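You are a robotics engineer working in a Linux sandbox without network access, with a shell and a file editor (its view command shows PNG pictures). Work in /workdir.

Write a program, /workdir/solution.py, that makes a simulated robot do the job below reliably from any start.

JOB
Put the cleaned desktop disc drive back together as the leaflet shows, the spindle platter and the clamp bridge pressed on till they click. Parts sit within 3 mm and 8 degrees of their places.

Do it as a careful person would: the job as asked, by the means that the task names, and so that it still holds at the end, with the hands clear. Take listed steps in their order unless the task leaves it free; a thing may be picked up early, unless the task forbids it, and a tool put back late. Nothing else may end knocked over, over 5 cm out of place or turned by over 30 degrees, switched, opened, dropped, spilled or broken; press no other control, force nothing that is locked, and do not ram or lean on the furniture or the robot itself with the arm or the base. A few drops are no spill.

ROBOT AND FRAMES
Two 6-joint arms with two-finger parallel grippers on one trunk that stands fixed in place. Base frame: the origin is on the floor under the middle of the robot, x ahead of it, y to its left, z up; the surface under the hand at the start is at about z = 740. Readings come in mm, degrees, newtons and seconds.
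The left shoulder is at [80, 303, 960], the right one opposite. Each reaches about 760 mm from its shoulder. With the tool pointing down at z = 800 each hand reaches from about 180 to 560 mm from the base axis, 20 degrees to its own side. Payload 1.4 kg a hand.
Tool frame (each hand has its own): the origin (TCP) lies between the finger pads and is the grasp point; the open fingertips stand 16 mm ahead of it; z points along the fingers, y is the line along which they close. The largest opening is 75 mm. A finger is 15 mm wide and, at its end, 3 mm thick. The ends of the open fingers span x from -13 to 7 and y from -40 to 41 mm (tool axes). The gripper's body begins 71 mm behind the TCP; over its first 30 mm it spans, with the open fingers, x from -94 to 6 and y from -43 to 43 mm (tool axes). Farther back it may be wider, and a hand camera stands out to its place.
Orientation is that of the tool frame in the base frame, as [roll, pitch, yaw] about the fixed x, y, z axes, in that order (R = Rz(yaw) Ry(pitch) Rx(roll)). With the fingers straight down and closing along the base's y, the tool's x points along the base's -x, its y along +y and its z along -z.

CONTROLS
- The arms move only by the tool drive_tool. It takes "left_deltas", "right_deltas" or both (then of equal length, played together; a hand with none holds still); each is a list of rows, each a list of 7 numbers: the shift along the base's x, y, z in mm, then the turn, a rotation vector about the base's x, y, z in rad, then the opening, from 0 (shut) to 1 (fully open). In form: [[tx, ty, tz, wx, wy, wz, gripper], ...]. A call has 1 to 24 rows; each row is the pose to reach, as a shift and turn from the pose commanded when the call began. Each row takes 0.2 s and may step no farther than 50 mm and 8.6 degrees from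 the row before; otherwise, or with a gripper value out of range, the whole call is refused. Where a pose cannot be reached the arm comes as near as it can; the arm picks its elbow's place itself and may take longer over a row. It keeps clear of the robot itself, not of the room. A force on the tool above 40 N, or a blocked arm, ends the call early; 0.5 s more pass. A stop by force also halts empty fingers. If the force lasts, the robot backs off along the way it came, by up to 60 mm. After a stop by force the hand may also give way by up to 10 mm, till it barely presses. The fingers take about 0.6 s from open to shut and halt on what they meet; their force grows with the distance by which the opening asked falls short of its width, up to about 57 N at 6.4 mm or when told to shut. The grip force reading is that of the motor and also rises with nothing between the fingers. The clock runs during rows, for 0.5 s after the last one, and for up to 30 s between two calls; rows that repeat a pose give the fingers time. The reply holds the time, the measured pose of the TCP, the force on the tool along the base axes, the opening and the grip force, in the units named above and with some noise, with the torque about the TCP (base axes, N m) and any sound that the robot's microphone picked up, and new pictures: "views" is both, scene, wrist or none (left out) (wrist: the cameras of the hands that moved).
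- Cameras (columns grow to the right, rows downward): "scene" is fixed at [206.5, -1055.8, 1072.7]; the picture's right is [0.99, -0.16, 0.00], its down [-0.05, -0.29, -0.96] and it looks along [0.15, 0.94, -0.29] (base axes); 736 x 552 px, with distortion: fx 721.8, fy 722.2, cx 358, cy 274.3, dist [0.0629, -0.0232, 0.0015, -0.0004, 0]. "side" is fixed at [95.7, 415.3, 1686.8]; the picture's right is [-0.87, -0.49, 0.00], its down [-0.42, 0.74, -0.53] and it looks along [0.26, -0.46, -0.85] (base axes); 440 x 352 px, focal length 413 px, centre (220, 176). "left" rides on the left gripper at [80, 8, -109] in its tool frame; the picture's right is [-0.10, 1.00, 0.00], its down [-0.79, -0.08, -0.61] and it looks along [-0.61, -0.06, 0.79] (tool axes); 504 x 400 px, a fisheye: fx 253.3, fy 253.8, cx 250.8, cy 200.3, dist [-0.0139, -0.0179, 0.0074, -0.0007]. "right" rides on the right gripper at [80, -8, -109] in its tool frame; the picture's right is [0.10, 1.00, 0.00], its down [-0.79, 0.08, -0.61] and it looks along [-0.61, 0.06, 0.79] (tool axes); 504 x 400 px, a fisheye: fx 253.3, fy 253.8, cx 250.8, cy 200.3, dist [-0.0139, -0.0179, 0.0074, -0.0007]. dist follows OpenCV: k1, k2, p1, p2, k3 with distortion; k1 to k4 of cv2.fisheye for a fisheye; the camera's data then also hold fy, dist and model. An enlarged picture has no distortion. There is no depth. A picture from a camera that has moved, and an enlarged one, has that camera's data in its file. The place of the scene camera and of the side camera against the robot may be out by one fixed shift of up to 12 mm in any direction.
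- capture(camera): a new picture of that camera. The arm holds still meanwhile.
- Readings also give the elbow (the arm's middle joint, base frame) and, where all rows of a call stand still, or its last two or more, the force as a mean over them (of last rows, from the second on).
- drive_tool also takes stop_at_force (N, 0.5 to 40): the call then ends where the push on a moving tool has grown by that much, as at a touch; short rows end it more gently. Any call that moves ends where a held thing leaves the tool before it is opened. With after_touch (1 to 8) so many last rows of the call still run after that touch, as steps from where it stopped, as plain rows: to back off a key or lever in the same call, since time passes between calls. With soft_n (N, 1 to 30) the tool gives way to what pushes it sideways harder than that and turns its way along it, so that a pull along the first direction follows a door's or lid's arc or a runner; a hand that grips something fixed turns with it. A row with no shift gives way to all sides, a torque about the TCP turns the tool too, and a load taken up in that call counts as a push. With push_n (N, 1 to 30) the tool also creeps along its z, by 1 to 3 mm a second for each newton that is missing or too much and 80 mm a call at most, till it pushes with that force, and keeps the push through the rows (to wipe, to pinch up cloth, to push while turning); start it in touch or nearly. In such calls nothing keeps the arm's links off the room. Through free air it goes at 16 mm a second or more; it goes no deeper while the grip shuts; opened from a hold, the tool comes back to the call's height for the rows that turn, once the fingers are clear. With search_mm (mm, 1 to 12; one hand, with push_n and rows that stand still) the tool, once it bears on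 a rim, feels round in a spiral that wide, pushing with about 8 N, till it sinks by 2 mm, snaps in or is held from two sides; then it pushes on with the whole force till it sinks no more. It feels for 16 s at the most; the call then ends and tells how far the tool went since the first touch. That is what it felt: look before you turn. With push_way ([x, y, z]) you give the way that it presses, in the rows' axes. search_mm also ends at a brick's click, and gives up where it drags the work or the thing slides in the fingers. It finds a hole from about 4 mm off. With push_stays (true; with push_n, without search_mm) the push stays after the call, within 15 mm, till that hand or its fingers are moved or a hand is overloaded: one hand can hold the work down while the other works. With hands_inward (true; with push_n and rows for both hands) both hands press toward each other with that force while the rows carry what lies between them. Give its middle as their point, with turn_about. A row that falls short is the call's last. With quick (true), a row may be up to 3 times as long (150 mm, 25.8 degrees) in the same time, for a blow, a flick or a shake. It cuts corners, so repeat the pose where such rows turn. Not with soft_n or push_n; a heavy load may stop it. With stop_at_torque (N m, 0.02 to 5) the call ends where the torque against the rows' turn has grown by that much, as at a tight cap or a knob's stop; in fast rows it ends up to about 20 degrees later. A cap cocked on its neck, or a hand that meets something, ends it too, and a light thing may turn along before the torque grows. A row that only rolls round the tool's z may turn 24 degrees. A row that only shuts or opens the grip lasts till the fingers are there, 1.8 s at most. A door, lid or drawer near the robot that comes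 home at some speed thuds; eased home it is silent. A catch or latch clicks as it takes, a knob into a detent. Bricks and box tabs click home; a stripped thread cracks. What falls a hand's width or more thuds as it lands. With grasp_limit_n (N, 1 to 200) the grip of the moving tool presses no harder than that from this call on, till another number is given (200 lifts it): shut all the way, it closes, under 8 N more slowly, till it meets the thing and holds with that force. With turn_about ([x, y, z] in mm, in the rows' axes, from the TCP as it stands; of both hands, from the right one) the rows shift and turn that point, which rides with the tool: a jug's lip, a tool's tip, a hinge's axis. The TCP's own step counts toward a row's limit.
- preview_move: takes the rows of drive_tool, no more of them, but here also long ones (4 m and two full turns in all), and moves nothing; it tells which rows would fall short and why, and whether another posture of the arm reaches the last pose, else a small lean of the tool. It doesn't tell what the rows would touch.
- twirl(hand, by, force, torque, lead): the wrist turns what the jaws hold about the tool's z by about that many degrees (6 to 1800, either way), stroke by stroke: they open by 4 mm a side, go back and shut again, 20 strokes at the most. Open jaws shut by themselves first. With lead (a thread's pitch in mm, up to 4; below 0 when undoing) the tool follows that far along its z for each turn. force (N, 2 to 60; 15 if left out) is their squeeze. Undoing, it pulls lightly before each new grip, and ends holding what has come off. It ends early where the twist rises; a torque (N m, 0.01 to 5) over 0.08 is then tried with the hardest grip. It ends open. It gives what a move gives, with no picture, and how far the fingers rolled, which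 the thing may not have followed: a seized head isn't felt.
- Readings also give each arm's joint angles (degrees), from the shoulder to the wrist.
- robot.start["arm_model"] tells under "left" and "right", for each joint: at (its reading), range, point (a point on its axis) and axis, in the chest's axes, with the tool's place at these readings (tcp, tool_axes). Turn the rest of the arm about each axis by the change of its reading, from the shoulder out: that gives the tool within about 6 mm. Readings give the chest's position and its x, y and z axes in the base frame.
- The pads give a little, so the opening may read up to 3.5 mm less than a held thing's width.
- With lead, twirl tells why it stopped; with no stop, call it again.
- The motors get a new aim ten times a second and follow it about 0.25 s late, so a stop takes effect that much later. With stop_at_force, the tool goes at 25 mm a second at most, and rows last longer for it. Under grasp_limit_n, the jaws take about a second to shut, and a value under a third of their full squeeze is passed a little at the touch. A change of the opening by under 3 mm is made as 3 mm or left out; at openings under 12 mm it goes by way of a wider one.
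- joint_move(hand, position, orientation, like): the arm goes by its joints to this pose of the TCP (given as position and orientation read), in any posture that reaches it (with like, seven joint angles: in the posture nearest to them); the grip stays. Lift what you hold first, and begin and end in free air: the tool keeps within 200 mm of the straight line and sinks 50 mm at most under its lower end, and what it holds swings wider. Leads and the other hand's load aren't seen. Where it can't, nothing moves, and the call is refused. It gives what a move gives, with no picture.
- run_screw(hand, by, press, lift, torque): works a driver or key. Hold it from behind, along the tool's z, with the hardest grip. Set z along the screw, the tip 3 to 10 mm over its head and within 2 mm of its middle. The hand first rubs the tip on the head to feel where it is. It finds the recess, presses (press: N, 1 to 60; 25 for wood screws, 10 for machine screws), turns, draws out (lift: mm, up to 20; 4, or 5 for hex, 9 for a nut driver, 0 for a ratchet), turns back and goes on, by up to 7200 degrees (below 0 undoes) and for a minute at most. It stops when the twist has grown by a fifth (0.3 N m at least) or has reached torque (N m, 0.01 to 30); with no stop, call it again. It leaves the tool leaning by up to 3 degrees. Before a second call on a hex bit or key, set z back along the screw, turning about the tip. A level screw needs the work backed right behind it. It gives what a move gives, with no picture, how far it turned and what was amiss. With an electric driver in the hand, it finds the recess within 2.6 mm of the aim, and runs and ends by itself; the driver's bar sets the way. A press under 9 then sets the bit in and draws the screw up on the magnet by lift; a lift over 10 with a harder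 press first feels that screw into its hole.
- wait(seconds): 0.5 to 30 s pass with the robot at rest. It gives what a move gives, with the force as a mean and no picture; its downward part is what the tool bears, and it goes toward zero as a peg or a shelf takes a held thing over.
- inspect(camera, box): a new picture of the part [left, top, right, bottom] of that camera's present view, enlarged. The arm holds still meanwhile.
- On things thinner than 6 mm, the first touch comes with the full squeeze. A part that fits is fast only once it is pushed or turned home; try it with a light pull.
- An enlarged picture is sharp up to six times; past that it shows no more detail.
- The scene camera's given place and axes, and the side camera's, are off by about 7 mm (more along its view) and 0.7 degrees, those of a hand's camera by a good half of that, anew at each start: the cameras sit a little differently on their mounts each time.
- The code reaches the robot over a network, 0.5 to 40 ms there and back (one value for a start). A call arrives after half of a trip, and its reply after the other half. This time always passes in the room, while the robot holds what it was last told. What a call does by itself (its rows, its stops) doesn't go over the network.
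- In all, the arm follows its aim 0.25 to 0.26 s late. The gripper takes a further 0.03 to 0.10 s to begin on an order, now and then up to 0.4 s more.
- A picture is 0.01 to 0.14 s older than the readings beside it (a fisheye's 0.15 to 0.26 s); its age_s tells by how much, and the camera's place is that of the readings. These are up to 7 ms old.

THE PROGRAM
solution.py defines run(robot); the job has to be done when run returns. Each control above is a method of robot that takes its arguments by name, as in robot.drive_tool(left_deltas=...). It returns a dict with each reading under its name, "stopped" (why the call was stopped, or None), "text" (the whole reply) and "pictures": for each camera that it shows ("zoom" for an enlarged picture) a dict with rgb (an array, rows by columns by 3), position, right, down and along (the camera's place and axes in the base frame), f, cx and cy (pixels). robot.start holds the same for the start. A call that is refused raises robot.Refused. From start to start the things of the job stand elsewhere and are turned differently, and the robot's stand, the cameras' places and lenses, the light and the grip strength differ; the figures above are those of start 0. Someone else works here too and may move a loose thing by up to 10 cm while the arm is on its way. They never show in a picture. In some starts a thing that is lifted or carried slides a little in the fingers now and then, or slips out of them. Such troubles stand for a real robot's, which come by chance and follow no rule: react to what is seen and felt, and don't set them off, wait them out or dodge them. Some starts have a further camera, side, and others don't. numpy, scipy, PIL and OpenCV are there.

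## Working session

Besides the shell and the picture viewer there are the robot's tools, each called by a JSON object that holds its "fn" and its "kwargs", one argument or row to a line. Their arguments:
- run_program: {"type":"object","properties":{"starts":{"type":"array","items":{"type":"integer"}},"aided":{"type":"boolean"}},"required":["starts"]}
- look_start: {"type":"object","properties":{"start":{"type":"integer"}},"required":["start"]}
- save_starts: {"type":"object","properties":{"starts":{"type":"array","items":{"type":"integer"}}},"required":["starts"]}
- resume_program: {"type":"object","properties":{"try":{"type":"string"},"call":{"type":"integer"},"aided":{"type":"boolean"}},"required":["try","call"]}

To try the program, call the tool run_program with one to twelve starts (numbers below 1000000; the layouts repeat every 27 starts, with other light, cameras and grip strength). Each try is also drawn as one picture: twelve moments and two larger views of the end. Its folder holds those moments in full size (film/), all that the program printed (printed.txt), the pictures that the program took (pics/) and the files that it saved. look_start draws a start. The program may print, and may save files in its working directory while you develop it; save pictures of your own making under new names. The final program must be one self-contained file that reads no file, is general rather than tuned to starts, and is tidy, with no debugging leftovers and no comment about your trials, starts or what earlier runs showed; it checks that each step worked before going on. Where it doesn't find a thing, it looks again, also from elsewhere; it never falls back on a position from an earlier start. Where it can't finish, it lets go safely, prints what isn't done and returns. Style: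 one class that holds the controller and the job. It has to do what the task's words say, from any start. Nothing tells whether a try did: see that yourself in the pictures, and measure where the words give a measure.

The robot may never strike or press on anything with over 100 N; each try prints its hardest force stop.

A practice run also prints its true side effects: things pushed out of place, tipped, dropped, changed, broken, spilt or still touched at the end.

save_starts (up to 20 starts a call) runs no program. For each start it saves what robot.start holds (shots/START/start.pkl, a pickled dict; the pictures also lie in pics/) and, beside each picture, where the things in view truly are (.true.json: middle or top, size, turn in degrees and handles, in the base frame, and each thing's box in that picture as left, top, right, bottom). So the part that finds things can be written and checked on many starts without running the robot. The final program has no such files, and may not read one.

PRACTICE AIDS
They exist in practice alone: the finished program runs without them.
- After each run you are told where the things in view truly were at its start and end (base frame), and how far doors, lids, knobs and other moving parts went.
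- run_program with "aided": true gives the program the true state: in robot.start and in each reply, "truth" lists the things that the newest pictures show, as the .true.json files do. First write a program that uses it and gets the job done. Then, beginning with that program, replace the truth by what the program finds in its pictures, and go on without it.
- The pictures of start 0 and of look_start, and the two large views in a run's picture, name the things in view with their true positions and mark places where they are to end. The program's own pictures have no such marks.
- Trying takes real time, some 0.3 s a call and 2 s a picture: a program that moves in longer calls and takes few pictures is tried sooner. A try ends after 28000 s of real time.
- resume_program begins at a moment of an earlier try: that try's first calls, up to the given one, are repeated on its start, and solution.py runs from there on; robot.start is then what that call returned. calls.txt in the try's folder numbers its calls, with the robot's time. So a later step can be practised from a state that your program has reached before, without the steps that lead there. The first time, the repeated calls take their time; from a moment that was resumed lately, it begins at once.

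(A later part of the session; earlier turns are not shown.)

View /workdir/view/a.png

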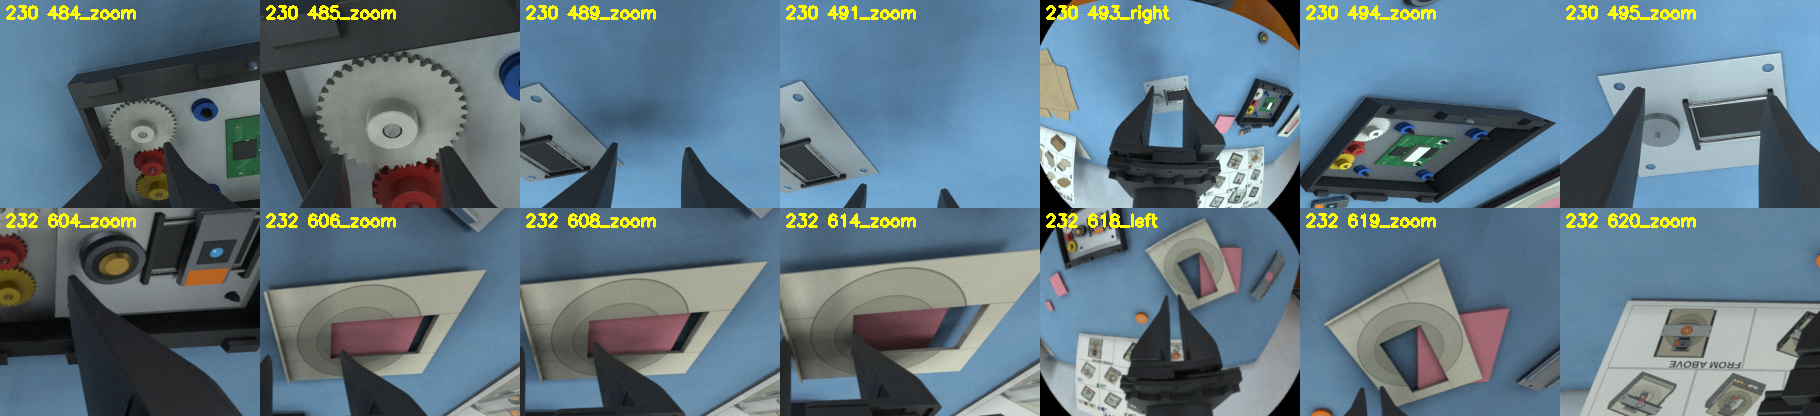

